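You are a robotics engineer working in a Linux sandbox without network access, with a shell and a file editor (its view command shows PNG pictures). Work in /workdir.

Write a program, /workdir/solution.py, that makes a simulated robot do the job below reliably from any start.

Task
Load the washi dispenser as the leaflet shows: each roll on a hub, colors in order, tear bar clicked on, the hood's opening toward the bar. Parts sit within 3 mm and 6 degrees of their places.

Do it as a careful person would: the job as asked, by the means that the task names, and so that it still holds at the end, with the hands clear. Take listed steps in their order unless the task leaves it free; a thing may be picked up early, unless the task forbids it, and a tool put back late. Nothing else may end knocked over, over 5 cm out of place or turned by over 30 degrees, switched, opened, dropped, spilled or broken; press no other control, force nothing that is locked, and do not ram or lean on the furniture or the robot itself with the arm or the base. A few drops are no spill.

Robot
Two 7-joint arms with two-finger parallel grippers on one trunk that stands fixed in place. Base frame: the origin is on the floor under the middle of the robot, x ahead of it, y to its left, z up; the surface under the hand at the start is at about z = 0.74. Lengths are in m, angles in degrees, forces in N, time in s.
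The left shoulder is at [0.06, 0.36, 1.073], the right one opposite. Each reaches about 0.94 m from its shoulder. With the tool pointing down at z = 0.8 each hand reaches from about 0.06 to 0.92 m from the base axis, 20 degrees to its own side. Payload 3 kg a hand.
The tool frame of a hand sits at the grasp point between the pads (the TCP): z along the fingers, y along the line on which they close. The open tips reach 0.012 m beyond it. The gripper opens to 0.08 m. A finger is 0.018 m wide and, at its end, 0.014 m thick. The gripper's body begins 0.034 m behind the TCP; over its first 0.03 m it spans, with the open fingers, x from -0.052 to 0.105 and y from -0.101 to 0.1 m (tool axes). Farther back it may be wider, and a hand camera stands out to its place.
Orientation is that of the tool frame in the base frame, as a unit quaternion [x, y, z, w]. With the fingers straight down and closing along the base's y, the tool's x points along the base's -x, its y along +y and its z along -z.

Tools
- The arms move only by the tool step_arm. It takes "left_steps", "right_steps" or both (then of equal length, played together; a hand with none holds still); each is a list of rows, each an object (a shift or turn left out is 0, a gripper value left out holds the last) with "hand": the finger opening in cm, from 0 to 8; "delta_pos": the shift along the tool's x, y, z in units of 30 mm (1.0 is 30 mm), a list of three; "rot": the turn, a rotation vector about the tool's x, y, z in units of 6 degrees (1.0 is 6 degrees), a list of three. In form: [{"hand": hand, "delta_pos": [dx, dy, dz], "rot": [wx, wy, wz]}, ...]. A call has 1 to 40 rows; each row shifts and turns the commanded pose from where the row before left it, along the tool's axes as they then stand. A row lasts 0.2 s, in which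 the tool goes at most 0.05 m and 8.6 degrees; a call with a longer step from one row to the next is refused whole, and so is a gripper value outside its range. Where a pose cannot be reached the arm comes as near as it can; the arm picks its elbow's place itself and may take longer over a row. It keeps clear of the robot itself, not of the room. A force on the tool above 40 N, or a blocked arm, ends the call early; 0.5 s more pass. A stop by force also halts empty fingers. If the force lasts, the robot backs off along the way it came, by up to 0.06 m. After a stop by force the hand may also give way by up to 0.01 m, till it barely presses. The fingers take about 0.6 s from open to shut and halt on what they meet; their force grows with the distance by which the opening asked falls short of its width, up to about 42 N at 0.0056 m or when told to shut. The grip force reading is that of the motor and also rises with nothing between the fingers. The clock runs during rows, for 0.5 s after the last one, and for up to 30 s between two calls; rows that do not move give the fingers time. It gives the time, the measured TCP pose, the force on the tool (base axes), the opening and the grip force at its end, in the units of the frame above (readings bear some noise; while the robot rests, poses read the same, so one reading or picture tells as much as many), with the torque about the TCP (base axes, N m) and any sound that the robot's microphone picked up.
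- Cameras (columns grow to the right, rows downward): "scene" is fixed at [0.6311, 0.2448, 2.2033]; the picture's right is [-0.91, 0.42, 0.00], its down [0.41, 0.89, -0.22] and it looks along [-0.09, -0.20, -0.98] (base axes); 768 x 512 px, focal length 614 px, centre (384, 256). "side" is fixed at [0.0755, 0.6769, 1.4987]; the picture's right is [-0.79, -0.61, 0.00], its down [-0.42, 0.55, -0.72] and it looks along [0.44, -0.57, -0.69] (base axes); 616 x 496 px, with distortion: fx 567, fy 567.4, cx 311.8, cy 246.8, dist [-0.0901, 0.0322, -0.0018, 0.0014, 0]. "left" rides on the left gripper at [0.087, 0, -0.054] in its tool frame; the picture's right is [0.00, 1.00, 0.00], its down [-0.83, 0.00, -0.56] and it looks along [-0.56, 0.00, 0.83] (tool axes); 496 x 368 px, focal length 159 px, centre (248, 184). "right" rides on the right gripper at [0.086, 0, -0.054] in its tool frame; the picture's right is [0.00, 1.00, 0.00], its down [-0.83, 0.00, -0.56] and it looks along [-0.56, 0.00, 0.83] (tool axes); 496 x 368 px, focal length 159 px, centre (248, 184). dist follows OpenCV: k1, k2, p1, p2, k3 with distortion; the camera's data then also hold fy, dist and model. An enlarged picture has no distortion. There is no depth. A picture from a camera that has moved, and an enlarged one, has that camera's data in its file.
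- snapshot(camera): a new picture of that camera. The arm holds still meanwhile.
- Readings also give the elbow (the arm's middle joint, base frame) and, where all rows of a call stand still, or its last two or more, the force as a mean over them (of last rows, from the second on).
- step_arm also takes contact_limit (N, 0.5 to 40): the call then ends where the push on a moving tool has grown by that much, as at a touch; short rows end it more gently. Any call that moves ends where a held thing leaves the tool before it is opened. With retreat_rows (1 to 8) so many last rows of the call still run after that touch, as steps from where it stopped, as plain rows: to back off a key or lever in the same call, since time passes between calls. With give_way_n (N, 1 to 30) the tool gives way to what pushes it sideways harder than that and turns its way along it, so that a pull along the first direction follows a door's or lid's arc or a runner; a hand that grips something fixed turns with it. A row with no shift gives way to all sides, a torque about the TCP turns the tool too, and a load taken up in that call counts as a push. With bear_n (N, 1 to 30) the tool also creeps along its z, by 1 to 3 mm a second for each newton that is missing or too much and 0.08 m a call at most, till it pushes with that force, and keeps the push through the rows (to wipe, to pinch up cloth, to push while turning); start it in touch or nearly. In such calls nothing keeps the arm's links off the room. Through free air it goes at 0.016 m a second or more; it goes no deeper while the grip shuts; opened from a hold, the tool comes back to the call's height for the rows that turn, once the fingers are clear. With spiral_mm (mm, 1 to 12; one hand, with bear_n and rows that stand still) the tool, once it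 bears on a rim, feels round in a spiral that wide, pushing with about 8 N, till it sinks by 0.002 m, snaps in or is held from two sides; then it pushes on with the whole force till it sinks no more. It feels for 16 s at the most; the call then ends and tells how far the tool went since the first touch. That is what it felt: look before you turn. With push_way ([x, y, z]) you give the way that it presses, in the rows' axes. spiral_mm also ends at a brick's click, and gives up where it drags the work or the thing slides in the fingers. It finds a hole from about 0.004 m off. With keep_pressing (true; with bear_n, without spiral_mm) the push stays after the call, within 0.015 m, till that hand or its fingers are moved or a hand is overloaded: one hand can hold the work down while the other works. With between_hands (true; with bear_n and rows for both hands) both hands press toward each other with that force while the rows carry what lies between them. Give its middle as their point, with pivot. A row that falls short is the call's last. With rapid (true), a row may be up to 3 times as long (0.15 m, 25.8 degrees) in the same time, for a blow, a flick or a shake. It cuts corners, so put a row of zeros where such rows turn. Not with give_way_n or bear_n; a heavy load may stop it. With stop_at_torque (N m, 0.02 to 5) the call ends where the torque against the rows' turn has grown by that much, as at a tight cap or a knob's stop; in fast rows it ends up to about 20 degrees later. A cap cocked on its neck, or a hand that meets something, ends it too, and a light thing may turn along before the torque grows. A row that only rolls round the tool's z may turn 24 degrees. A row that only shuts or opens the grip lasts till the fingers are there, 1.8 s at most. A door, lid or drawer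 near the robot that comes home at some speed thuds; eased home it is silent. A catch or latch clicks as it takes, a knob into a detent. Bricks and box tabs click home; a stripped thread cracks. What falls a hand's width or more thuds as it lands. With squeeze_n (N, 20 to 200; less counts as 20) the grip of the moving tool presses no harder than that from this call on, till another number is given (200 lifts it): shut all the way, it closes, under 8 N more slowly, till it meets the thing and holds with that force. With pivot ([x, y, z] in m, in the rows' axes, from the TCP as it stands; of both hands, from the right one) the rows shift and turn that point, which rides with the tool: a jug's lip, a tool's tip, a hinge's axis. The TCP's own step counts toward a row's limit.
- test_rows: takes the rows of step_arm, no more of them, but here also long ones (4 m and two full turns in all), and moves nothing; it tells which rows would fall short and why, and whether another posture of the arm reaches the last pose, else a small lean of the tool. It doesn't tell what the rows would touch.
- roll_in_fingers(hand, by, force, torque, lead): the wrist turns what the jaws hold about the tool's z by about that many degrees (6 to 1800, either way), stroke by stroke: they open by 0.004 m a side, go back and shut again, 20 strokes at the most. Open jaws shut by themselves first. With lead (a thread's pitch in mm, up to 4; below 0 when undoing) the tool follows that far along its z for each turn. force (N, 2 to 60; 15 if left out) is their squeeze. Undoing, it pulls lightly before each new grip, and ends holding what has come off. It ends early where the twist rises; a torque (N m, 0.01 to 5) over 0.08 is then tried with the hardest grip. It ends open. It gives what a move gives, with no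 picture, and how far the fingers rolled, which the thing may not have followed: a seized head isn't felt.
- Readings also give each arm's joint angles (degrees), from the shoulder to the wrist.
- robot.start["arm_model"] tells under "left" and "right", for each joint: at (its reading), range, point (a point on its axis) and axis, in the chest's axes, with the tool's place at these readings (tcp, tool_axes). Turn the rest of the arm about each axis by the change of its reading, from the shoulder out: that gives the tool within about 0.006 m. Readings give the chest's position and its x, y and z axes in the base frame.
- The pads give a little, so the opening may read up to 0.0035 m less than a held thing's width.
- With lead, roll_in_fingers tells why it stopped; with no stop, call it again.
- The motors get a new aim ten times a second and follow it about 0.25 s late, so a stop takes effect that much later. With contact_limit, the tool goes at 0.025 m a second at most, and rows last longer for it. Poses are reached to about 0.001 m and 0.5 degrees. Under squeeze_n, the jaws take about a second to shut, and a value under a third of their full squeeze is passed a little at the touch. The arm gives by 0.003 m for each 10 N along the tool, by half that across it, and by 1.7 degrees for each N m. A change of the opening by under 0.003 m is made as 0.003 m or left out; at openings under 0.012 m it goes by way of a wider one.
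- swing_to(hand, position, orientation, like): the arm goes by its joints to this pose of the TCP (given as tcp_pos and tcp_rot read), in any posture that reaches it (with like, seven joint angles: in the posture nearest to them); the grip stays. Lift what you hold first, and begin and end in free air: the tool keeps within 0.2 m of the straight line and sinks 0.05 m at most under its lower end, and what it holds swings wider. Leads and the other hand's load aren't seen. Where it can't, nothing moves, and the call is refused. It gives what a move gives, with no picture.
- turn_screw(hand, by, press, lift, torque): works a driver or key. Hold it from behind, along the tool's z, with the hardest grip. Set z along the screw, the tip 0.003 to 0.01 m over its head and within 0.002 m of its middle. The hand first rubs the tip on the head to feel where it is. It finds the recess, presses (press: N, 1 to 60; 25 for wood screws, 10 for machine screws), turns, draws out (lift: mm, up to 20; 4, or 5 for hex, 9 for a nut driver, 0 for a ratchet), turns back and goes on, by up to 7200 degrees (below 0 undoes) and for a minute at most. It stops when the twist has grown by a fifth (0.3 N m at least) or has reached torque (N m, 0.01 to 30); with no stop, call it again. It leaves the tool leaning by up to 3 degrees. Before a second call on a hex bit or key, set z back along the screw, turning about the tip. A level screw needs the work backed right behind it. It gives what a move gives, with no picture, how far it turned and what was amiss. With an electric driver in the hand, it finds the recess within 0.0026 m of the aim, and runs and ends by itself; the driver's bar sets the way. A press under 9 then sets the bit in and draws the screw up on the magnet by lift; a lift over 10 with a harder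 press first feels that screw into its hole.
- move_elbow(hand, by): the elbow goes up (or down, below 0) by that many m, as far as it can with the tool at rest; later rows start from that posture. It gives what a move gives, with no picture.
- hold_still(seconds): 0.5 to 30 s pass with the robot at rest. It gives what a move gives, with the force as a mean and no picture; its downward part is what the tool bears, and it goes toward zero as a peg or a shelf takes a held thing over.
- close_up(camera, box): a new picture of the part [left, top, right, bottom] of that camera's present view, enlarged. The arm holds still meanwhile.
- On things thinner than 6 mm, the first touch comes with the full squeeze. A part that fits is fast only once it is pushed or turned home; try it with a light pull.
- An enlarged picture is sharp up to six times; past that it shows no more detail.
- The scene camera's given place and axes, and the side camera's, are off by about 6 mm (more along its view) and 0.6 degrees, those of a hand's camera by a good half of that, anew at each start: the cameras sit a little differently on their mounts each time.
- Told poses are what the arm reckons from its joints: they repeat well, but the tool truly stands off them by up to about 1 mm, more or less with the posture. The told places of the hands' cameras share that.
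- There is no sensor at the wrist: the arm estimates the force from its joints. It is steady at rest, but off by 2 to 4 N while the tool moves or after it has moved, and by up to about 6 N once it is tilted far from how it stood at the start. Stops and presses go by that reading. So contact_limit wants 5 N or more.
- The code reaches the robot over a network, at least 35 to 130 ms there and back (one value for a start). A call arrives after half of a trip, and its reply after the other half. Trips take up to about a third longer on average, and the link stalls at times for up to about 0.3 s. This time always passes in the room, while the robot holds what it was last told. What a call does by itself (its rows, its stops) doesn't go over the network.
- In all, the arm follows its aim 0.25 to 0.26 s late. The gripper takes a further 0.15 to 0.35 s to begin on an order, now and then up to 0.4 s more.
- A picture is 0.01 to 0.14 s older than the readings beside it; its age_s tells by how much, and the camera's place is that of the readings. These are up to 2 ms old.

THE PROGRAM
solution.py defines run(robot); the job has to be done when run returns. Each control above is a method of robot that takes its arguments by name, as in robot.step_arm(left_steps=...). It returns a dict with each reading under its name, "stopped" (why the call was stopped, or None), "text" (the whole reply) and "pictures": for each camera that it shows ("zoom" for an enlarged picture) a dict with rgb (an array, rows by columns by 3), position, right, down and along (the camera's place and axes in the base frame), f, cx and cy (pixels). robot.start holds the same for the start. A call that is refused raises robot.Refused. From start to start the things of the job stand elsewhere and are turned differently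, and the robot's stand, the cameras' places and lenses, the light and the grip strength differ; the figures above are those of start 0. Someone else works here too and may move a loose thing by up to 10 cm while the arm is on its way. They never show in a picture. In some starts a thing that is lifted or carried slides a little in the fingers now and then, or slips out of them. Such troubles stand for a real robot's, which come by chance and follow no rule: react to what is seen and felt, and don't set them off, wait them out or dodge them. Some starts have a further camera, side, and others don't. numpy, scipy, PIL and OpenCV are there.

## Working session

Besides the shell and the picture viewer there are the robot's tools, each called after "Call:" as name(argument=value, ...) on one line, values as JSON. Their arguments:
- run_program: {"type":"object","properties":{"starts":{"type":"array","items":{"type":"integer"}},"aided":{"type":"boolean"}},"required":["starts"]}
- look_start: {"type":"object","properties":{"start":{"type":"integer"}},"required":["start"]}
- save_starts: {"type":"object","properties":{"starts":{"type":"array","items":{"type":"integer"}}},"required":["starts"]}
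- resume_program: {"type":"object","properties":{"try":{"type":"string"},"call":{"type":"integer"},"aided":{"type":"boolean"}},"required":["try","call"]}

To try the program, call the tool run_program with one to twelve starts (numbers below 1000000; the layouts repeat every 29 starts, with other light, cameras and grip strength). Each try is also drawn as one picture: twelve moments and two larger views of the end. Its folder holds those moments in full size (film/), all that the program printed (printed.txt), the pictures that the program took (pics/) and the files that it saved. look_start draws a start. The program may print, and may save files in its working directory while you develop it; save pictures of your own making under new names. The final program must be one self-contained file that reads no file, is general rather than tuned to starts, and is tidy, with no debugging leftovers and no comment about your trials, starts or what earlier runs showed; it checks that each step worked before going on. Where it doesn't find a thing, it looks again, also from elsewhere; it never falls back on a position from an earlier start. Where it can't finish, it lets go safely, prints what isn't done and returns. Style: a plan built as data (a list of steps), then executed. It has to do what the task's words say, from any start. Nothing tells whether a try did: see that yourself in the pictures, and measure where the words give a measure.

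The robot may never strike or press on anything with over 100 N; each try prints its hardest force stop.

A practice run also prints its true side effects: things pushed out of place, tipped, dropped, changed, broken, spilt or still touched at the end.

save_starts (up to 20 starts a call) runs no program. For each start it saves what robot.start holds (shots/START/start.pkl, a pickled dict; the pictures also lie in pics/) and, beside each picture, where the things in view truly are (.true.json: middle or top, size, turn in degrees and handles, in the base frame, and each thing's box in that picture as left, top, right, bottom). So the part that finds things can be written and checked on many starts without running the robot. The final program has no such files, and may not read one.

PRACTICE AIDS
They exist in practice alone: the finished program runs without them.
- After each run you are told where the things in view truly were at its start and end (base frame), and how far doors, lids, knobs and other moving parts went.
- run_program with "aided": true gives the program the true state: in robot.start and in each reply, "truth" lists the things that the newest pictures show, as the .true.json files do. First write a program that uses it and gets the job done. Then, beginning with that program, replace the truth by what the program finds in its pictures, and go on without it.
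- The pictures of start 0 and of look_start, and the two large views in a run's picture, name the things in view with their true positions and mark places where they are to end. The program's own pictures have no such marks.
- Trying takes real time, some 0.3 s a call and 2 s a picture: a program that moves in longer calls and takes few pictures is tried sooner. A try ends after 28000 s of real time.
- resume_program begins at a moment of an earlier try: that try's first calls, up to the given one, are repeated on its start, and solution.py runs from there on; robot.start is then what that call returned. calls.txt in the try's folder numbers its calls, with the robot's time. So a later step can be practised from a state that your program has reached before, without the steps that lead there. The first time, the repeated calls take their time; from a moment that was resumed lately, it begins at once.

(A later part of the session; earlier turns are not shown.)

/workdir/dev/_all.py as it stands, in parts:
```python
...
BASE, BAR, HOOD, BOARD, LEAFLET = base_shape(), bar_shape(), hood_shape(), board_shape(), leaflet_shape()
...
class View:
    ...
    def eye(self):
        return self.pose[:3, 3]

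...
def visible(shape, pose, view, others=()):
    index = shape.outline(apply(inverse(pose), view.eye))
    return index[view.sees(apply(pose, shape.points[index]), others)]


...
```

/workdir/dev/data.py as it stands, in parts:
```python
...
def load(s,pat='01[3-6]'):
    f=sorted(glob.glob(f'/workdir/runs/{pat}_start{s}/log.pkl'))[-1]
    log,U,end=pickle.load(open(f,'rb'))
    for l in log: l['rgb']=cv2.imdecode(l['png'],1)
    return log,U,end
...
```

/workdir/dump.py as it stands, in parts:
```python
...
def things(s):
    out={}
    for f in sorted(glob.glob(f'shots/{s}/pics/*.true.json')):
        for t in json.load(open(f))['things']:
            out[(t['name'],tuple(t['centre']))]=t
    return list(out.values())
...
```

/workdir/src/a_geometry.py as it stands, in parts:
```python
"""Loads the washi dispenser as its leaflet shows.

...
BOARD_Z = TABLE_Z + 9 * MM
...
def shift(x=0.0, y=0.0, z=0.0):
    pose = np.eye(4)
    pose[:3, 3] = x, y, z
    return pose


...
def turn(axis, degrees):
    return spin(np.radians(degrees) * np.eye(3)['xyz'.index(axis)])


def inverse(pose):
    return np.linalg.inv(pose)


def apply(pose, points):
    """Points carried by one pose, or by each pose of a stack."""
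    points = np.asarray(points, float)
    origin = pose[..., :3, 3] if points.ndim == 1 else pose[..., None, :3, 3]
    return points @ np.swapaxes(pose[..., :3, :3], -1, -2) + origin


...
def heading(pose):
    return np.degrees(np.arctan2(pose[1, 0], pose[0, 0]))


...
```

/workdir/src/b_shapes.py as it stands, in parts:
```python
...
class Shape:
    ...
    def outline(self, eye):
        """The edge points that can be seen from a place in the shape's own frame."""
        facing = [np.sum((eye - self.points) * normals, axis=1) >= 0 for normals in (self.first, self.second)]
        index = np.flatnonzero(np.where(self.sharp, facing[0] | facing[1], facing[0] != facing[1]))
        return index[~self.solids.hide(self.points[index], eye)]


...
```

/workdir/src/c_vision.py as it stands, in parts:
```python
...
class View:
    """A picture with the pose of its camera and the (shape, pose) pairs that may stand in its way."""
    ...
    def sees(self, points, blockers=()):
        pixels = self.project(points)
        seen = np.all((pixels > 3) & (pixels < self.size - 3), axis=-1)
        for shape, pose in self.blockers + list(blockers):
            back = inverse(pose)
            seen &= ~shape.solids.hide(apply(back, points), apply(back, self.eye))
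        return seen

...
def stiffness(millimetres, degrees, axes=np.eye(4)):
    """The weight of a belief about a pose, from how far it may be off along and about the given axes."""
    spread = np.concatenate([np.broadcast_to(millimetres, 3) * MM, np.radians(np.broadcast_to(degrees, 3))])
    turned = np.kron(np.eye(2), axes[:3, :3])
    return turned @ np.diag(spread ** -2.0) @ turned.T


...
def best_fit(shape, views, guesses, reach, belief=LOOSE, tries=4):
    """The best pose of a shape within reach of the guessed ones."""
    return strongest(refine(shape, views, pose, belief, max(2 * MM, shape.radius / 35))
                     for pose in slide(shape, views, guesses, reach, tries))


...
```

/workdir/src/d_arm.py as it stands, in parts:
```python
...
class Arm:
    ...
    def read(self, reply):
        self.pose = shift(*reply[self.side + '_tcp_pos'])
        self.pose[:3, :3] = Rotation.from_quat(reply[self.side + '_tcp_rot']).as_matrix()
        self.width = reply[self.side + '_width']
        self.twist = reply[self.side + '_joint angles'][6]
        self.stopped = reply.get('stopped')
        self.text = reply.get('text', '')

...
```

```bash
cd /workdir; cat dev/lib.py dev/data.py dev/cal.py dev/parts.py dev/collect.py; cat dev/base.py
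```

```text
import sys,time; sys.path.insert(0,'/workdir/dev')
import glob
_src=''.join(open(f).read() for f in sorted(glob.glob('/workdir/src/[a-z]_*.py')))
open('/workdir/dev/_all.py','w').write(_src)
from _all import *
import data
np.set_printoptions(precision=4,suppress=True,linewidth=200)
def mkview(l,corr=np.eye(4)):
    return View(data.pic(l),corr,[(hand_shape(int(round(l['opening']*1000))),l['tool'])])
def overlay(view,items,scale=1.0):
    im=cv2.resize(np.uint8(view.rgb),None,fx=scale,fy=scale,interpolation=cv2.INTER_CUBIC)
    for shape,pose in items:
        idx=visible(shape,pose,view)
        for u in view.project(apply(pose,shape.points[idx])):
            cv2.circle(im,(int((u[0]*scale-.5)*16),int((u[1]*scale-.5)*16)),12,(255,0,255),-1,cv2.LINE_AA,4)
    return im
STARTS=(2,3,4,7,9,12,15,17,19,21,22,23,24,27)
import pickle,glob,cv2,numpy as np
def load(s,pat='01[3-6]'):
    f=sorted(glob.glob(f'/workdir/runs/{pat}_start{s}/log.pkl'))[-1]
    log,U,end=pickle.load(open(f,'rb'))
    for l in log: l['rgb']=cv2.imdecode(l['png'],1)
    return log,U,end
def pic(l):
    return dict(rgb=l['rgb'],f=l['f'],cx=l['c'][0],cy=l['c'][1],position=l['told'][:3,3],right=l['told'][:3,0],down=l['told'][:3,1],along=l['told'][:3,2])
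def sheet(ims,out,cols=4,w=496,labels=None,rot=True):
    o=[]
    for k,i in enumerate(ims):
        i=np.ascontiguousarray(i[...,::-1]); i=cv2.rotate(i,cv2.ROTATE_180) if rot else i
        h=int(w*ims[0].shape[0]/ims[0].shape[1])
        i=cv2.resize(i,(w,h),interpolation=cv2.INTER_AREA if w<i.shape[1] else cv2.INTER_CUBIC)
        if labels: cv2.putText(i,str(labels[k]),(3,14),0,0.45,(0,255,255),1)
        o.append(i)
    while len(o)%cols: o.append(np.zeros_like(o[0]))
    cv2.imwrite(out,np.vstack([np.hstack(o[i:i+cols]) for i in range(0,len(o),cols)]))
import sys; sys.path.insert(0,'/workdir/dev')
from lib import *
import pickle
out={};ims=[]
for s in STARTS:
    log,U,end=data.load(s)
    u=[u for u in U if 'base' in u['name']][0]; c=u['centre']
    T=shift(c[0],c[1],BOARD_Z)@turn('z',u['yaw']); B=[]
    for side in ('left','right'):
        S=[];sc=[]
        for l in log:
            if l['tag'][0]=='cal' and l['side']==side:
                v=mkview(l)
                p,q,_=best_fit(BASE,[v],[raised(T,z) for z in (-0.004,0,0.004,0.008)],0.012,stiffness(20,3),tries=2)
                S.append((v.pose,p));sc.append(float(round(q,2)))
                if s in(4,19) and side=='left': ims.append(overlay(v,[(BASE,p)]))
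        C,b=calibrate(S); out[s,side]=C; B.append(b)
        res=np.array([change_between(b,cam@C@inverse(cam)@p) for cam,p in S])
        if s in(3,4,12,24,27): print(s,side,sc,(change_between(np.eye(4),C)*1000).round(2),'base',(change_between(T,b)*1000).round(1),'res',(res.std(0)*1000).round(2))
    out[s]=B
pickle.dump(out,open('/workdir/dev/cal.pkl','wb'))
data.sheet(ims[:8],'/tmp/s.png',4,496)
print(np.mean([change_between(np.eye(4),C) for k,C in out.items() if isinstance(k,tuple)],0)*1000,np.std([change_between(np.eye(4),C) for k,C in out.items() if isinstance(k,tuple)],0)*1000)
import sys; sys.path.insert(0,'/workdir/dev')
from lib import *
import pickle
cal=pickle.load(open('dev/cal.pkl','rb'))
kind=sys.argv[1]; tag=sys.argv[2]
def lying(tilts): return [turn('z',y)@turn('x',t) for t,n in tilts for y in np.arange(n)*360/n]
G={'hub':(HUB,[shift(z=0.7635)@r for r in lying([(0,1),(31,12),(79,24),(163,6)])]+[shift(z=0.755)@r for r in lying([(79,36)])]),
   'roll':(ROLL,[shift(z=0.757)@r for r in lying([(0,1),(17,8),(90,16)])]),
   'bar':(BAR,[shift(z=0.752)@turn('z',y)@r for r,top in ((np.eye(4),180),(shift(z=0.006)@turn('x',90)@shift(z=-0.006),360)) for y in range(0,top,4)]),
   'hood':(HOOD,[shift(z=0.747)@turn('z',y) for y in range(0,360,5)])}
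shape,guesses=G[kind]
rng=np.random.default_rng(0); ims=[];lab=[];E=[];rows=[]
for s in STARTS:
    log,U,end=data.load(s)
    for l in log:
        if l['tag'][:2]==(tag.replace('both','hover'),kind) and (s,l['side'])!=(19,'left'):
            v=mkview(l,cal[s,l['side']]); c=np.array(l['tag'][2]); u=[u for u in U if np.allclose(u['centre'],c)][0]
            t=time.time(); o=rng.uniform(-0.008,0.008,2)
            V=[v]+[mkview(m,cal[s,m['side']]) for m in log if tag=='both' and m['tag']==('zoom',kind,l['tag'][2])]
            p,sc,ev=locate(shape,V,[shift(*(c[:2]+o))@g for g in guesses],0.02,stiffness((30,30,5),10))
            if kind in('bar','hood'):
                F=rivals(shape,V,p,[turn('x',a) for a in (0,90,180,270)] if kind=='bar' else [turn('z',0),turn('z',180)]); p,sc,ev=F[0]
                print(s,[(int(f.evidence),int(angle(f.pose[:3,2],UP)) if kind=='bar' else int(abs(wrap(heading(f.pose)-u['yaw']))>90)) for f in F],end='; ')
            e=(apply(p,shape.middle)-c)*1000; tilt=angle(p[:3,2],UP)
            ray=unit(v.eye-c); d=np.linalg.norm(v.eye-c)
            bad=np.linalg.norm(e)>4 or abs(tilt-u['tilt'])>5
            if kind in('bar','hood'): bad|=abs(wrap((heading(p)-u['yaw'])*(2 if kind=='bar' else 1)))>6
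            E.append([e@ray/d/10,sc,time.time()-t,*e])
            if bad: print('BAD' if bad else '',s,round(sc,2),e.round(1),round(tilt),u['tilt'],round(wrap(heading(p)-u['yaw'])))
            rows.append((sc-bad,overlay(v,[(shape,p)]),f'{s} {sc:.2f} t{tilt:.0f}/{u["tilt"]}'))
E=np.array(E); print(kind,tag,len(E),'scale,score,time,err',*np.percentile(E,[0,10,50,90,100],axis=0).round(2).T)
rows.sort(key=lambda r:r[0]); rows=rows[:9]+rows[-3:]
data.sheet([r[1] for r in rows],f'/tmp/{kind}{tag}.png',4,496,[r[2] for r in rows])
import pickle
def corners(c,hx,hy,z0,z1):
    return np.array([[c[0]+a*hx,c[1]+b*hy,z] for a in(-1,1) for b in (-1,1) for z in (z0,z1)])
def cube(c,r): return np.array(c)+r*np.array(list(itertools.product((-1,1),repeat=3)))
def run(robot):
    A={s:Arm(robot,s) for s in ('left','right')}
    log=[]; T={}
    def note(tr):
        for t in tr: T[(t['name'],tuple(np.round(t['centre'],2)))]=t
    note(robot.start['truth'])
    def shot(a,tag,P=None):
        v=a.look(P); ok,buf=cv2.imencode('.png',v.rgb)
        log.append(dict(tag=tag,side=a.side,png=buf,f=v.focal,c=v.centre,told=v.told,tool=v.tool,opening=v.opening,joints=a.twist,pred=a.posture(a.pose)))
    g=lambda n:[t for t in T.values() if n in t['name']]
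    b=np.array(g('board')[0]['centre'])
    park={s:tool_at([0.35,a.sign*0.56,1.05]) for s,a in A.items()}
    rng=np.random.default_rng(int(b[0]*1e4))
    for s,a in A.items():
        a.move(tool_at([b[0],b[1]+a.sign*0.2,1.03],0,8))
    for s,a in A.items():
        note(robot.snapshot(camera=s)['truth'])
        shot(a,('full',))
        y=b[1]+a.sign*0.21
        shot(a,('station',),corners([b[0],y],0.22,0.27,0.74,0.76))
        for i in (-1,1):
            for j in (-1,1): shot(a,('tile',i,j),corners([b[0]+i*0.1,y+j*0.125],0.125,0.15,0.74,0.76))
    U=[]
    for t in T.values():
        if not any(u['name']==t['name'] and np.linalg.norm(np.subtract(u['centre'],t['centre']))<0.02 for u in U): U.append(t)
    T={i:t for i,t in enumerate(U)}
    size={'roll':0.035,'hub':0.03,'bar':0.075,'hood':0.09,'base':0.09}
    things=[(k,t) for k in size for t in g(k)]
    for k,t in things:
        a=A['left' if t['centre'][1]>b[1] else 'right']
        shot(a,('zoom',k,t['centre']),cube(t['centre'],size[k]))
    A['right'].move(park['right'])
    a=A['left']; a.move(tool_at([b[0]-0.02,b[1]+0.03,1.0],0,-12))
    shot(a,('leaflet',),corners([b[0]+0.31,b[1]],0.1,0.27,0.74,0.95))
    base=np.array(g('base')[0]['centre'])
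    for s,a in A.items():
        az=np.degrees(np.arctan2(*(base-a.shoulder)[1::-1]))
        for yaw,pitch in ((0,-15),(-a.sign*75,10),(a.sign*75,10),(-a.sign*150,0)):
            P=tool_at(base+[0,0,0.02],az+yaw,pitch)@shift(0.015,0,-0.11)
            if np.isfinite(a.strain(P)) and a.can_follow(a.route(P)):
                a.move(*a.route(P)); shot(a,('cal',yaw,pitch),cube(base,0.07))
            else: print('skip',s,yaw,pitch,a.strain(P))
        for k,t in things:
            if k=='base' or (t['centre'][1]>b[1])!=(s=='left'): continue
            for _ in range(30):
                c=np.array(t['centre'])+[0,0,0.035 if k=='hood' else 0.01]
                yaw=rng.uniform(-180,180) if k in('roll','hub') else t['yaw']+rng.choice([0,180])
                P=tool_at(c,yaw,rng.uniform(-15,15))@shift(0,0,-0.085)
                pts=apply(P,[[x,y,-0.034] for x in (-0.05,0.105) for y in (-0.1,0.1)])
                if np.isfinite(a.strain(P)) and (pts[:,0]<b[0]+0.18+(pts[:,2]-0.74)*0.65).all() and a.can_follow(a.route(P,0.92)):
                    a.move(*a.route(P,0.92)); shot(a,('hover',k,t['centre']),cube(t['centre'],size[k]*0.9)); break
            else: print('no hover',k,t['centre'])
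        a.move(*a.route(park[s],0.95))
    end=robot.snapshot(camera='scene')['truth']
    for l in log:
        if abs(l['joints']-l['pred'][2])>15: print(l['tag'],l['joints'],l['pred'])
    pickle.dump((log,U,end),open('log.pkl','wb'))
import numpy as np, cv2, time
from scipy.spatial.transform import Rotation as Rot

def down_R(yaw_deg):
    """fingers down; tool x points along yaw+180"""
    return Rot.from_euler('z', yaw_deg, degrees=True).as_matrix() @ np.diag([-1., 1., -1.])

class Arm:
    def __init__(s, robot, side):
        s.r, s.side = robot, side
        s.take(robot.start)
        s.p, s.R = s.mp.copy(), s.mR.copy()
    def take(s, rep):
        s.rep = rep
        s.mp = np.array(rep[s.side+'_tcp_pos'])
        s.mR = Rot.from_quat(rep[s.side+'_tcp_rot']).as_matrix()
        s.width = rep[s.side+'_width']
        s.force = np.array(rep[s.side+'_ft_force'])
    def rows(s, p, R, step=0.04, turn=8, hand=None):
        p = np.array(p, float)
        rv = Rot.from_matrix(s.R.T @ R).as_rotvec()
        n = max(1, int(np.ceil(max(np.linalg.norm(p-s.p)/step, np.degrees(np.linalg.norm(rv))/turn))))
        out = []
        Rc = s.R.copy()
        for i in range(n):
            row = {'delta_pos': list(Rc.T @ (p-s.p)/n/0.03), 'rot': list(np.degrees(rv)/n/6)}
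            if hand is not None: row['hand'] = hand*100
            out.append(row)
            Rc = Rc @ Rot.from_rotvec(rv/n).as_matrix()
        return out
    def go(s, p, R=None, step=0.04, turn=8, hand=None, **kw):
        R = s.R if R is None else R
        rows = s.rows(p, R, step, turn, hand)
        for i in range(0, len(rows), 40):
            rep = s.r.step_arm(**{s.side+'_steps': rows[i:i+40]}, **kw)
            s.take(rep)
            if rep['stopped']: break
        if rep['stopped']:
            print('STOP', rep['stopped']); s.p, s.R = s.mp.copy(), s.mR.copy()
        else:
            s.p, s.R = np.array(p, float), R
        return rep

def proj(c, P):
    d = np.asarray(P, float) - c['position']
    z = d @ c['along']
    return np.stack([c['cx'] + c['f']*(d @ c['right'])/z, c['cy'] + c['f']*(d @ c['down'])/z], -1)

def zoom_at(robot, cam, c, P, half):
    u, v = proj(c, P)
    H, W = c['rgb'].shape[:2]
    hw, hh = half, half*H/W
    u = np.clip(u, hw, W-hw); v = np.clip(v, hh, H-hh)
    return robot.close_up(camera=cam, box=[float(u-hw), float(v-hh), float(u+hw), float(v+hh)])

CAM_P = np.array([0.0866, 0, -0.054]); CAM_A = np.array([-0.5607,0,0.828])
def view_pose(P, dist, az, el):
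    """camera looks at P from dist, heading az (deg), looking down by el (deg)"""
    R = Rot.from_euler('z', az, degrees=True).as_matrix() @ Rot.from_euler('y', -(55.9-el), degrees=True).as_matrix() @ np.diag([-1.,1,-1])
    cam = np.asarray(P) - dist*(R@CAM_A)
    return cam - R@CAM_P, R
def box_pic(robot, side, P, half_m):
    c = robot.snapshot(camera=side)['pictures'][side]
    d = (np.asarray(P)-c['position'])@c['along']
    return c, zoom_at(robot, side, c, P, max(20, half_m*c['f']/d))
def grip(A, w, **kw):
    rep = A.r.step_arm(**{A.side+'_steps':[{'hand':w*100}]}, **kw); A.take(rep)
    print('grip', w, A.width, rep[A.side+'_grasp_force'], rep['stopped'])
    return rep
def truth(robot, name, near, cam='scene'):
    T = robot.snapshot(camera=cam)['truth']
    c=[t for t in T if name in t['name']]
    if not c: return None
    return min(c, key=lambda t: np.linalg.norm(np.array(t['centre'])-near))
def say(robot, P, cam='scene', r=0.05):
    for t in robot.snapshot(camera=cam)['truth']:
        if np.linalg.norm(np.array(t['centre'])-P)<r: print('   ',t['name'],t['centre'],t['yaw'],t['tilt'],t['foot_top_z'])
```

View /workdir/start0/pics/000_side.png

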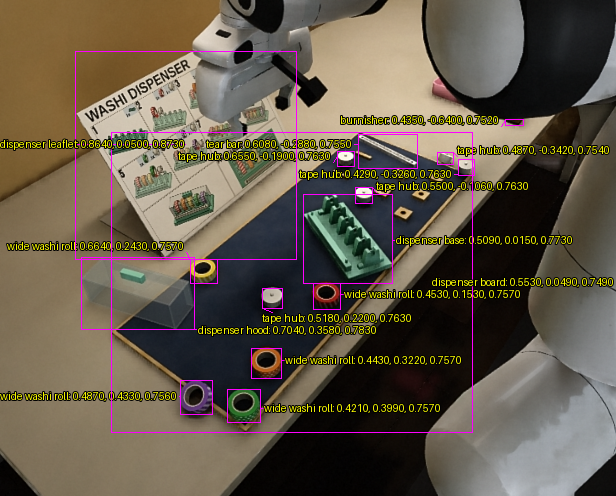

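View /workdir/start0/pics/000_scene.png

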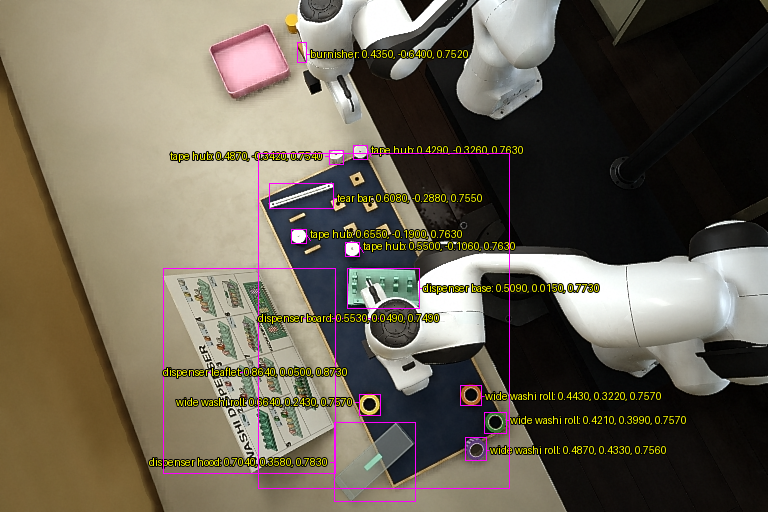

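```bash
cd /workdir; cat dump.py; ls shots/0 shots/0/pics; python - <<'E'
import json,glob,numpy as np
for s in range(29):
    T={}
    for f in glob.glob(f'shots/{s}/pics/*.true.json'):
        d=json.load(open(f))
        d=d if isinstance(d,list) else d.get('things',d)
        for t in d: T[(t['name'],tuple(np.round(t['centre'],3)))]=t
    b=[t for t in T.values() if 'board' in t['name']][0]; c=np.array(b['centre'])
    def f(n,yaw=False): return ' '.join(f"({(t['centre'][0]-c[0])*100:.0f},{(t['centre'][1]-c[1])*100:.0f}"+(f",y{t['yaw']:.0f}" if yaw else '')+(f",t{t['tilt']:.0f}" if t['tilt']>3 else '')+')' for t in T.values() if n in t['name'])
    print(s,f"B({c[0]:.2f},{c[1]:.2f})",'base',f('base',1),'R',f('roll'),'H',f('hub'),'bar',f('bar',1),'hood',f('hood',1))
E
```

```text
import json,glob,pickle,sys
def things(s):
    out={}
    for f in sorted(glob.glob(f'shots/{s}/pics/*.true.json')):
        for t in json.load(open(f))['things']:
            out[(t['name'],tuple(t['centre']))]=t
    return list(out.values())
if __name__=='__main__':
  for s in map(int,sys.argv[1:]):
    st=pickle.load(open(f'shots/{s}/start.pkl','rb'))
    print('==',s,list(st['pictures']),st['left_tcp_pos'],st['right_tcp_pos'],st['chest position'])
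    for t in sorted(things(s),key=lambda t:t['name']):
        print('  ',t['name'],t['centre'],t['size'],t['yaw'],t['tilt'],t['foot_top_z'],{k:v for k,v in t.items() if k not in('name','centre','size','yaw','tilt','foot_top_z','box')})
shots/0:
pics
start.pkl

shots/0/pics:
000_left.json
000_left.png
000_left.true.json
000_right.json
000_right.png
000_right.true.json
000_scene.json
000_scene.png
000_scene.true.json
000_side.json
000_side.png
000_side.true.json
0 B(0.55,0.05) base (-4,-3,y153) R (-10,10) (-11,27) (11,19) (-13,35) (-7,38,t21) H (-4,17) (-12,-38) (10,-24) (-0,-16) (-7,-39,t31) bar (5,-34,y174) hood (15,31,y16,t5)
1 B(0.50,0.05) base (-2,-1,y175) R (1,18) (-13,31) (17,13,t14) (-1,36) (-16,17,t18) H (13,2) (3,-32) (-13,-39) (13,-6) (-10,-34,t31) bar (10,-27,y-85) hood (9,24,y-90)
2 B(0.60,0.05) base (-3,-2,y138) R (13,-6) (16,11,t20) (-16,25,t14) (-9,39,t19) (-6,20) H (-16,-40,t79) (3,-26) (-4,-32) (-7,-18,t31) (12,-23) bar (8,-24,y-90) hood (6,24,y81)
3 B(0.50,-0.10) base (-3,-6,y-174) R (4,21) (-16,18,t21) (-13,7) (-12,33) (16,20,t21) H (12,-16) (3,-35) (-6,-41,t79) (-18,-21,t90) (-6,-27) bar (-12,-39,y-100,t7) hood (2,37,y163)
4 B(0.56,-0.02) base (1,0,y-90) R (-9,-7) (-16,32,t15) (1,32) (-8,37) (11,2) H (10,-12) (-4,-36) (-10,-29,t31) (-0,-17) (2,-36) bar (2,-30,y-14,t4) hood (12,33,y-79,t7)
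5 B(0.60,0.10) base (1,6,y103) R (-16,25,t18) (16,10,t15) (-12,8) (-4,25) (-3,34) H (-12,0) (13,-23) (-12,-40) (-11,-21,t31) (-2,-36) bar (8,-24,y-90) hood (12,29,y59)
6 B(0.58,-0.01) base (3,4,y-79) R (-12,-10) (-12,21) (-12,3) (-0,36) (-8,35) H (9,-18) (-6,-38) (-10,-28,t31) (2,-17) (-12,-22,t31) bar (6,-31,y-122,t5) hood (9,25,y-89)
7 B(0.62,0.01) base (-6,2,y130) R (8,0) (-10,24) (-7,38) (-2,19) (-16,34,t15) H (-13,-21) (-12,-41,t79) (3,-32) (-2,-14) (-9,-28) bar (8,-25,y-90) hood (12,32,y-21,t6)
8 B(0.60,-0.10) base (-8,-7,y-170) R (1,16) (-13,8) (-14,23) (12,8) (-16,36,t16) H (17,-18,t31) (-6,-38) (-8,-27) (-15,-24) (2,-37) bar (8,-28,y81) hood (-3,40,y-174,t9)
9 B(0.39,0.01) base (1,0,y-90) R (16,3,t19) (13,-10) (1,29) (-11,7) (-13,33) H (-14,-29) (-3,-33) (14,-28) (-14,-1) (-8,-27,t31) bar (8,-25,y-90) hood (5,18,y-7)
10 B(0.60,0.04) base (3,-2,y171) R (-15,-0) (-12,20) (-4,31) (0,20) (3,37) H (-3,-13) (-10,-36) (-2,-35) (-15,6) (2,-27) bar (14,-30,y-118) hood (9,24,y-90)
11 B(0.56,0.01) base (1,0,y-89) R (14,-2) (-7,36) (-2,24) (-11,5) (12,9) H (-13,-17,t31) (-13,-38) (13,-30) (-13,-2) (4,-26) bar (8,-24,y-89) hood (15,34,y153,t7)
12 B(0.65,-0.11) base (-7,6,y-175) R (10,4) (-10,-3) (2,32) (-16,33,t18) (-14,24) H (18,-3,t79) (-12,-28) (4,-23) (-18,-13,t79) (1,-29) bar (8,-24,y-90) hood (10,20,y79)
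13 B(0.60,0.05) base (-4,-1,y-76) R (-16,16,t19) (14,11) (1,21) (-16,29,t19) (-1,38) H (17,-26,t31) (-14,-35) (3,-26) (13,-8) (-9,-27) bar (4,-33,y-170) hood (11,27,y-77)
14 B(0.50,0.05) base (1,0,y-90) R (-13,39,t18) (-13,16) (1,26) (17,30,t14) (-1,36) H (-11,1) (3,-32) (-14,-32) (13,-10) (-13,-42,t79) bar (9,-23,y-99) hood (6,17,y171)
15 B(0.50,0.10) base (4,6,y165) R (-12,-1) (-16,-8,t20) (-16,29,t16) (-16,13,t17) (-7,39,t20) H (12,-11) (-12,-24) (-14,-41,t79) (2,-11) (7,-26,t31) bar (0,-37,y-7) hood (9,31,y-130)
16 B(0.66,0.09) base (-4,-5,y9) R (-17,32,t14) (-4,32) (0,22) (-12,7) (-17,15,t14) H (4,-16) (0,-35) (-9,-36) (15,-12) (1,-26,t31) bar (10,-29,y-126) hood (9,25,y-89)
17 B(0.60,0.00) base (5,-2,y77) R (-15,39,t15) (-12,-2) (-2,17) (-6,25) (4,30) H (-13,-14,t31) (-8,-27,t31) (-5,-36) (17,-17,t31) (-13,-34) bar (6,-27,y29,t90) hood (14,25,y-80)
18 B(0.65,0.10) base (-2,-2,y-47) R (16,16,t14) (-4,30) (5,18) (-9,38) (-17,-1,t14) H (-3,-16,t31) (-6,-26) (-14,-33) (8,-18) (-3,-37) bar (14,-27,y-3) hood (12,32,y18,t7)
19 B(0.70,-0.10) base (-3,-6,y21) R (16,13,t17) (-6,23) (-17,28,t14) (-10,37) (6,14) H (13,-22) (0,-30,t31) (-4,-36) (-14,8) (-13,-34,t31) bar (9,-34,y-58,t5) hood (15,31,y-21,t5)
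20 B(0.65,-0.05) base (1,0,y-90) R (-2,34) (-9,23) (12,3) (-16,37,t15) (-16,14,t16) H (-11,4) (1,-35) (-6,-29,t31) (-10,-4) (10,-26,t31) bar (-14,-24,y89) hood (7,26,y102)
21 B(0.50,0.05) base (-9,0,y170) R (12,-0) (-16,32,t20) (-9,27) (-3,35) (-9,19) H (-9,-9) (3,-27) (-8,-41) (12,-17) (-2,-34) bar (14,-30,y64) hood (16,26,y-87,t14)
22 B(0.70,0.05) base (1,-4,y27) R (-4,28) (-10,13) (-14,4) (6,16) (-16,37,t18) H (-13,-7) (-6,-41,t79) (-12,-37) (-18,-27,t79) (-0,-37) bar (2,-28,y15,t4) hood (9,32,y-47)
23 B(0.66,-0.04) base (2,-4,y-103) R (-1,27) (-16,-7,t16) (-3,39,t20) (-14,17) (-16,36,t15) H (-10,-12,t79) (4,-35) (-15,-30) (12,-19) (-7,-23) bar (14,-32,y-49) hood (14,31,y-152,t5)
24 B(0.65,0.10) base (-6,-6,y173) R (13,-5) (-14,13) (-10,37) (-16,29,t15) (6,5) H (18,-20,t79) (6,-24) (-9,-28) (18,-11,t79) (-4,-37) bar (10,-34,y44) hood (8,27,y-71)
25 B(0.71,-0.15) base (-3,-1,y-90) R (-14,23) (14,5) (-17,5,t14) (-14,37) (-16,-7,t16) H (10,-6) (0,-32) (-10,-29) (4,-16) (2,-26) bar (11,-26,y-111,t5) hood (7,22,y153)
26 B(0.71,0.05) base (-6,3,y15) R (1,27) (11,18) (-12,39,t18) (-17,16,t14) (-15,26) H (8,-4) (13,-28) (-5,-25) (5,-12) (1,-27,t31) bar (2,-36,y-26) hood (13,32,y-91)
27 B(0.60,0.05) base (1,0,y-90) R (-11,36) (-8,27) (4,16) (-13,4) (11,7) H (18,-19,t79) (-4,-34) (-12,-41,t79) (-12,-8) (-14,-24) bar (5,-27,y-62,t8) hood (15,32,y-163,t5)
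28 B(0.64,-0.07) base (1,0,y-89) R (14,0) (-16,-2,t20) (-7,24) (-12,34) (-7,-7) H (10,10) (-10,-35) (3,-33) (-1,-17,t31) (-13,-29) bar (12,-30,y-78) hood (14,36,y138,t9)
```

```bash
cd /workdir; python - <<'E'
import re
p='dev/lib.py'; s=open(p).read()
s=s.replace("idx=visible(shape,pose,view)","idx=shape.outline(apply(inverse(pose),view.eye)); idx=idx[view.sees(apply(pose,shape.points[idx]))]")
open(p,'w').write(s)
E
cat > /tmp/t.py <<'E'
import sys; sys.path.insert(0,'/workdir/dev'); sys.path.insert(0,'/workdir')
from lib import *
import pickle,dump
oth=[]
for s in range(29):
    st=pickle.load(open(f'shots/{s}/start.pkl','rb')); T=dump.things(s)
    b=[t for t in T if 'board' in t['name']][0]; c=np.array(b['centre'])
    oth+=[(t['name'],np.round(np.subtract(t['centre'],c),2).tolist(),t['size']) for t in T if not any(k in t['name'] for k in('roll','hub','bar','dispenser'))]
    V=[View(st['pictures'][k],np.eye(4)) for k in('left','right')]
    t=time.time()
    f=best_fit(BOARD,V,[shift(0.55,0,BOARD_Z)@turn('z',y) for y in np.arange(-105,-74,1.5)],0.28,stiffness((50,50,5),(0.5,0.5,10)),tries=2)
    print(s,np.round(st['left_tcp_pos'],2),np.round(st['right_tcp_pos'],2),round(f.share,2),((f.pose[:3,3]-c)*1000).round(0),round(heading(f.pose),1),b['yaw'],round(time.time()-t,1),[k for k in st['pictures'] if 'dist' in st['pictures'][k]])
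oth.sort(key=lambda o:abs(o[1][1])); print(oth[:12])
E
python /tmp/t.py
```

```text
0 [0.57 0.16 1.07] [ 0.46 -0.35  1.08] 0.31 [ 3.  4. -5.] -88.6 -89.0 0.4 ['side']
1 [0.63 0.18 1.1 ] [ 0.5  -0.25  1.  ] 0.35 [-1. -3. -1.] -90.0 -90.0 0.3 ['side']
2 [0.48 0.2  1.1 ] [ 0.5  -0.27  1.  ] 0.31 [-2.  2. -0.] -90.0 -90.0 0.3 ['side']
3 [ 0.51 -0.1   1.02] [ 0.37 -0.51  1.06] 0.36 [-0.  1. -1.] -89.9 -90.0 0.3 ['side']
4 [0.61 0.14 1.02] [ 0.55 -0.39  1.04] 0.28 [-7.  3.  2.] -89.9 -90.0 0.3 ['side']
5 [0.58 0.22 1.08] [ 0.54 -0.24  1.  ] 0.33 [-2.  1. -4.] -89.9 -90.0 0.3 ['side']
6 [0.41 0.04 1.05] [ 0.48 -0.31  1.07] 0.23 [ 9. -0. -2.] -89.4 -89.0 0.3 ['side']
7 [0.55 0.18 1.  ] [ 0.49 -0.25  1.01] 0.3 [-2. -5. -2.] -90.3 -90.0 0.3 ['side']
8 [ 0.59 -0.04  1.09] [ 0.38 -0.44  1.06] 0.29 [-3.  0. -5.] -89.9 -90.0 0.3 ['side']
9 [0.48 0.07 1.04] [ 0.47 -0.33  1.1 ] 0.29 [ 2.  2. -3.] -89.4 -90.0 0.3 ['side']
10 [0.6  0.12 1.02] [ 0.46 -0.26  1.08] 0.3 [-1. -2. -0.] -90.0 -90.0 0.3 ['side']
11 [0.67 0.14 1.03] [ 0.6  -0.31  1.05] 0.32 [ 4.  1. -5.] -88.5 -89.0 0.3 ['side']
12 [0.48 0.06 1.04] [ 0.49 -0.33  1.07] 0.26 [ 5.  0. -1.] -90.5 -90.0 0.3 ['side']
13 [0.5  0.14 1.05] [ 0.49 -0.31  1.05] 0.27 [ 1. -1.  2.] -90.2 -90.0 0.3 ['side']
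14 [0.52 0.14 1.04] [ 0.53 -0.34  1.09] 0.28 [-1.  2. -1.] -89.6 -90.0 0.3 ['side']
15 [0.55 0.23 1.06] [ 0.61 -0.17  1.09] 0.32 [-3. -5.  2.] -89.9 -90.0 0.3 ['side']
16 [0.62 0.22 1.01] [ 0.61 -0.23  1.02] 0.21 [ 2. -2. -2.] -89.8 -89.0 0.3 ['side']
17 [0.41 0.04 1.08] [ 0.44 -0.37  1.03] 0.38 [-0.  0. -4.] -89.6 -90.0 0.3 ['side']
18 [0.5  0.2  1.06] [ 0.56 -0.3   1.06] 0.29 [ 4. -1.  4.] -89.8 -90.0 0.3 ['side']
19 [0.48 0.01 1.08] [ 0.49 -0.44  1.09] 0.33 [0. 2. 4.] -89.8 -90.0 0.3 ['side']
20 [0.48 0.06 1.04] [ 0.4  -0.39  1.  ] 0.38 [ 1. -1.  0.] -90.0 -90.0 0.3 ['side']
21 [0.63 0.24 1.07] [ 0.5  -0.25  1.01] 0.4 [-3.  6.  1.] -89.9 -90.0 0.3 ['side']
22 [0.63 0.12 1.1 ] [ 0.46 -0.37  1.07] 0.3 [3. 3. 2.] -90.3 -90.0 0.3 ['side']
23 [0.48 0.07 1.  ] [ 0.52 -0.31  1.04] 0.31 [ 3.  2. -2.] -91.1 -91.0 0.3 ['side']
24 [0.63 0.18 1.1 ] [ 0.59 -0.22  1.1 ] 0.32 [ 3.  2. -3.] -89.9 -90.0 0.3 ['side']
25 [ 0.6  -0.01  1.1 ] [ 0.5  -0.43  1.03] 0.32 [ 4. -1. -4.] -87.8 -88.0 0.3 ['side']
26 [0.61 0.19 1.03] [ 0.5  -0.28  1.09] 0.23 [-0.  3.  3.] -88.6 -89.0 0.3 ['side']
27 [0.65 0.26 1.07] [ 0.54 -0.35  1.08] 0.37 [ 4.  2. -0.] -89.5 -90.0 0.3 ['side']
28 [0.41 0.06 1.08] [ 0.39 -0.34  1.01] 0.37 [ 5. -1. -1.] -88.8 -89.0 0.3 ['side']
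[('burnisher', [-0.12, -0.67, 0.0], [0.075, 0.035, 0.024]), ('burnisher', [-0.12, -0.69, 0.0], [0.075, 0.035, 0.024]), ('burnisher', [-0.12, -0.69, 0.0], [0.075, 0.035, 0.024]), ('burnisher', [-0.12, -0.69, 0.0], [0.075, 0.035, 0.024]), ('burnisher', [-0.12, -0.69, 0.0], [0.075, 0.035, 0.024]), ('burnisher', [-0.12, -0.69, 0.0], [0.075, 0.035, 0.024]), ('burnisher', [-0.12, -0.69, 0.0], [0.075, 0.035, 0.024]), ('burnisher', [-0.12, -0.69, 0.0], [0.075, 0.035, 0.024]), ('burnisher', [-0.12, -0.69, 0.0], [0.075, 0.035, 0.024]), ('burnisher', [-0.12, -0.69, 0.0], [0.075, 0.035, 0.024]), ('burnisher', [-0.12, -0.69, 0.0], [0.075, 0.035, 0.024])]
```

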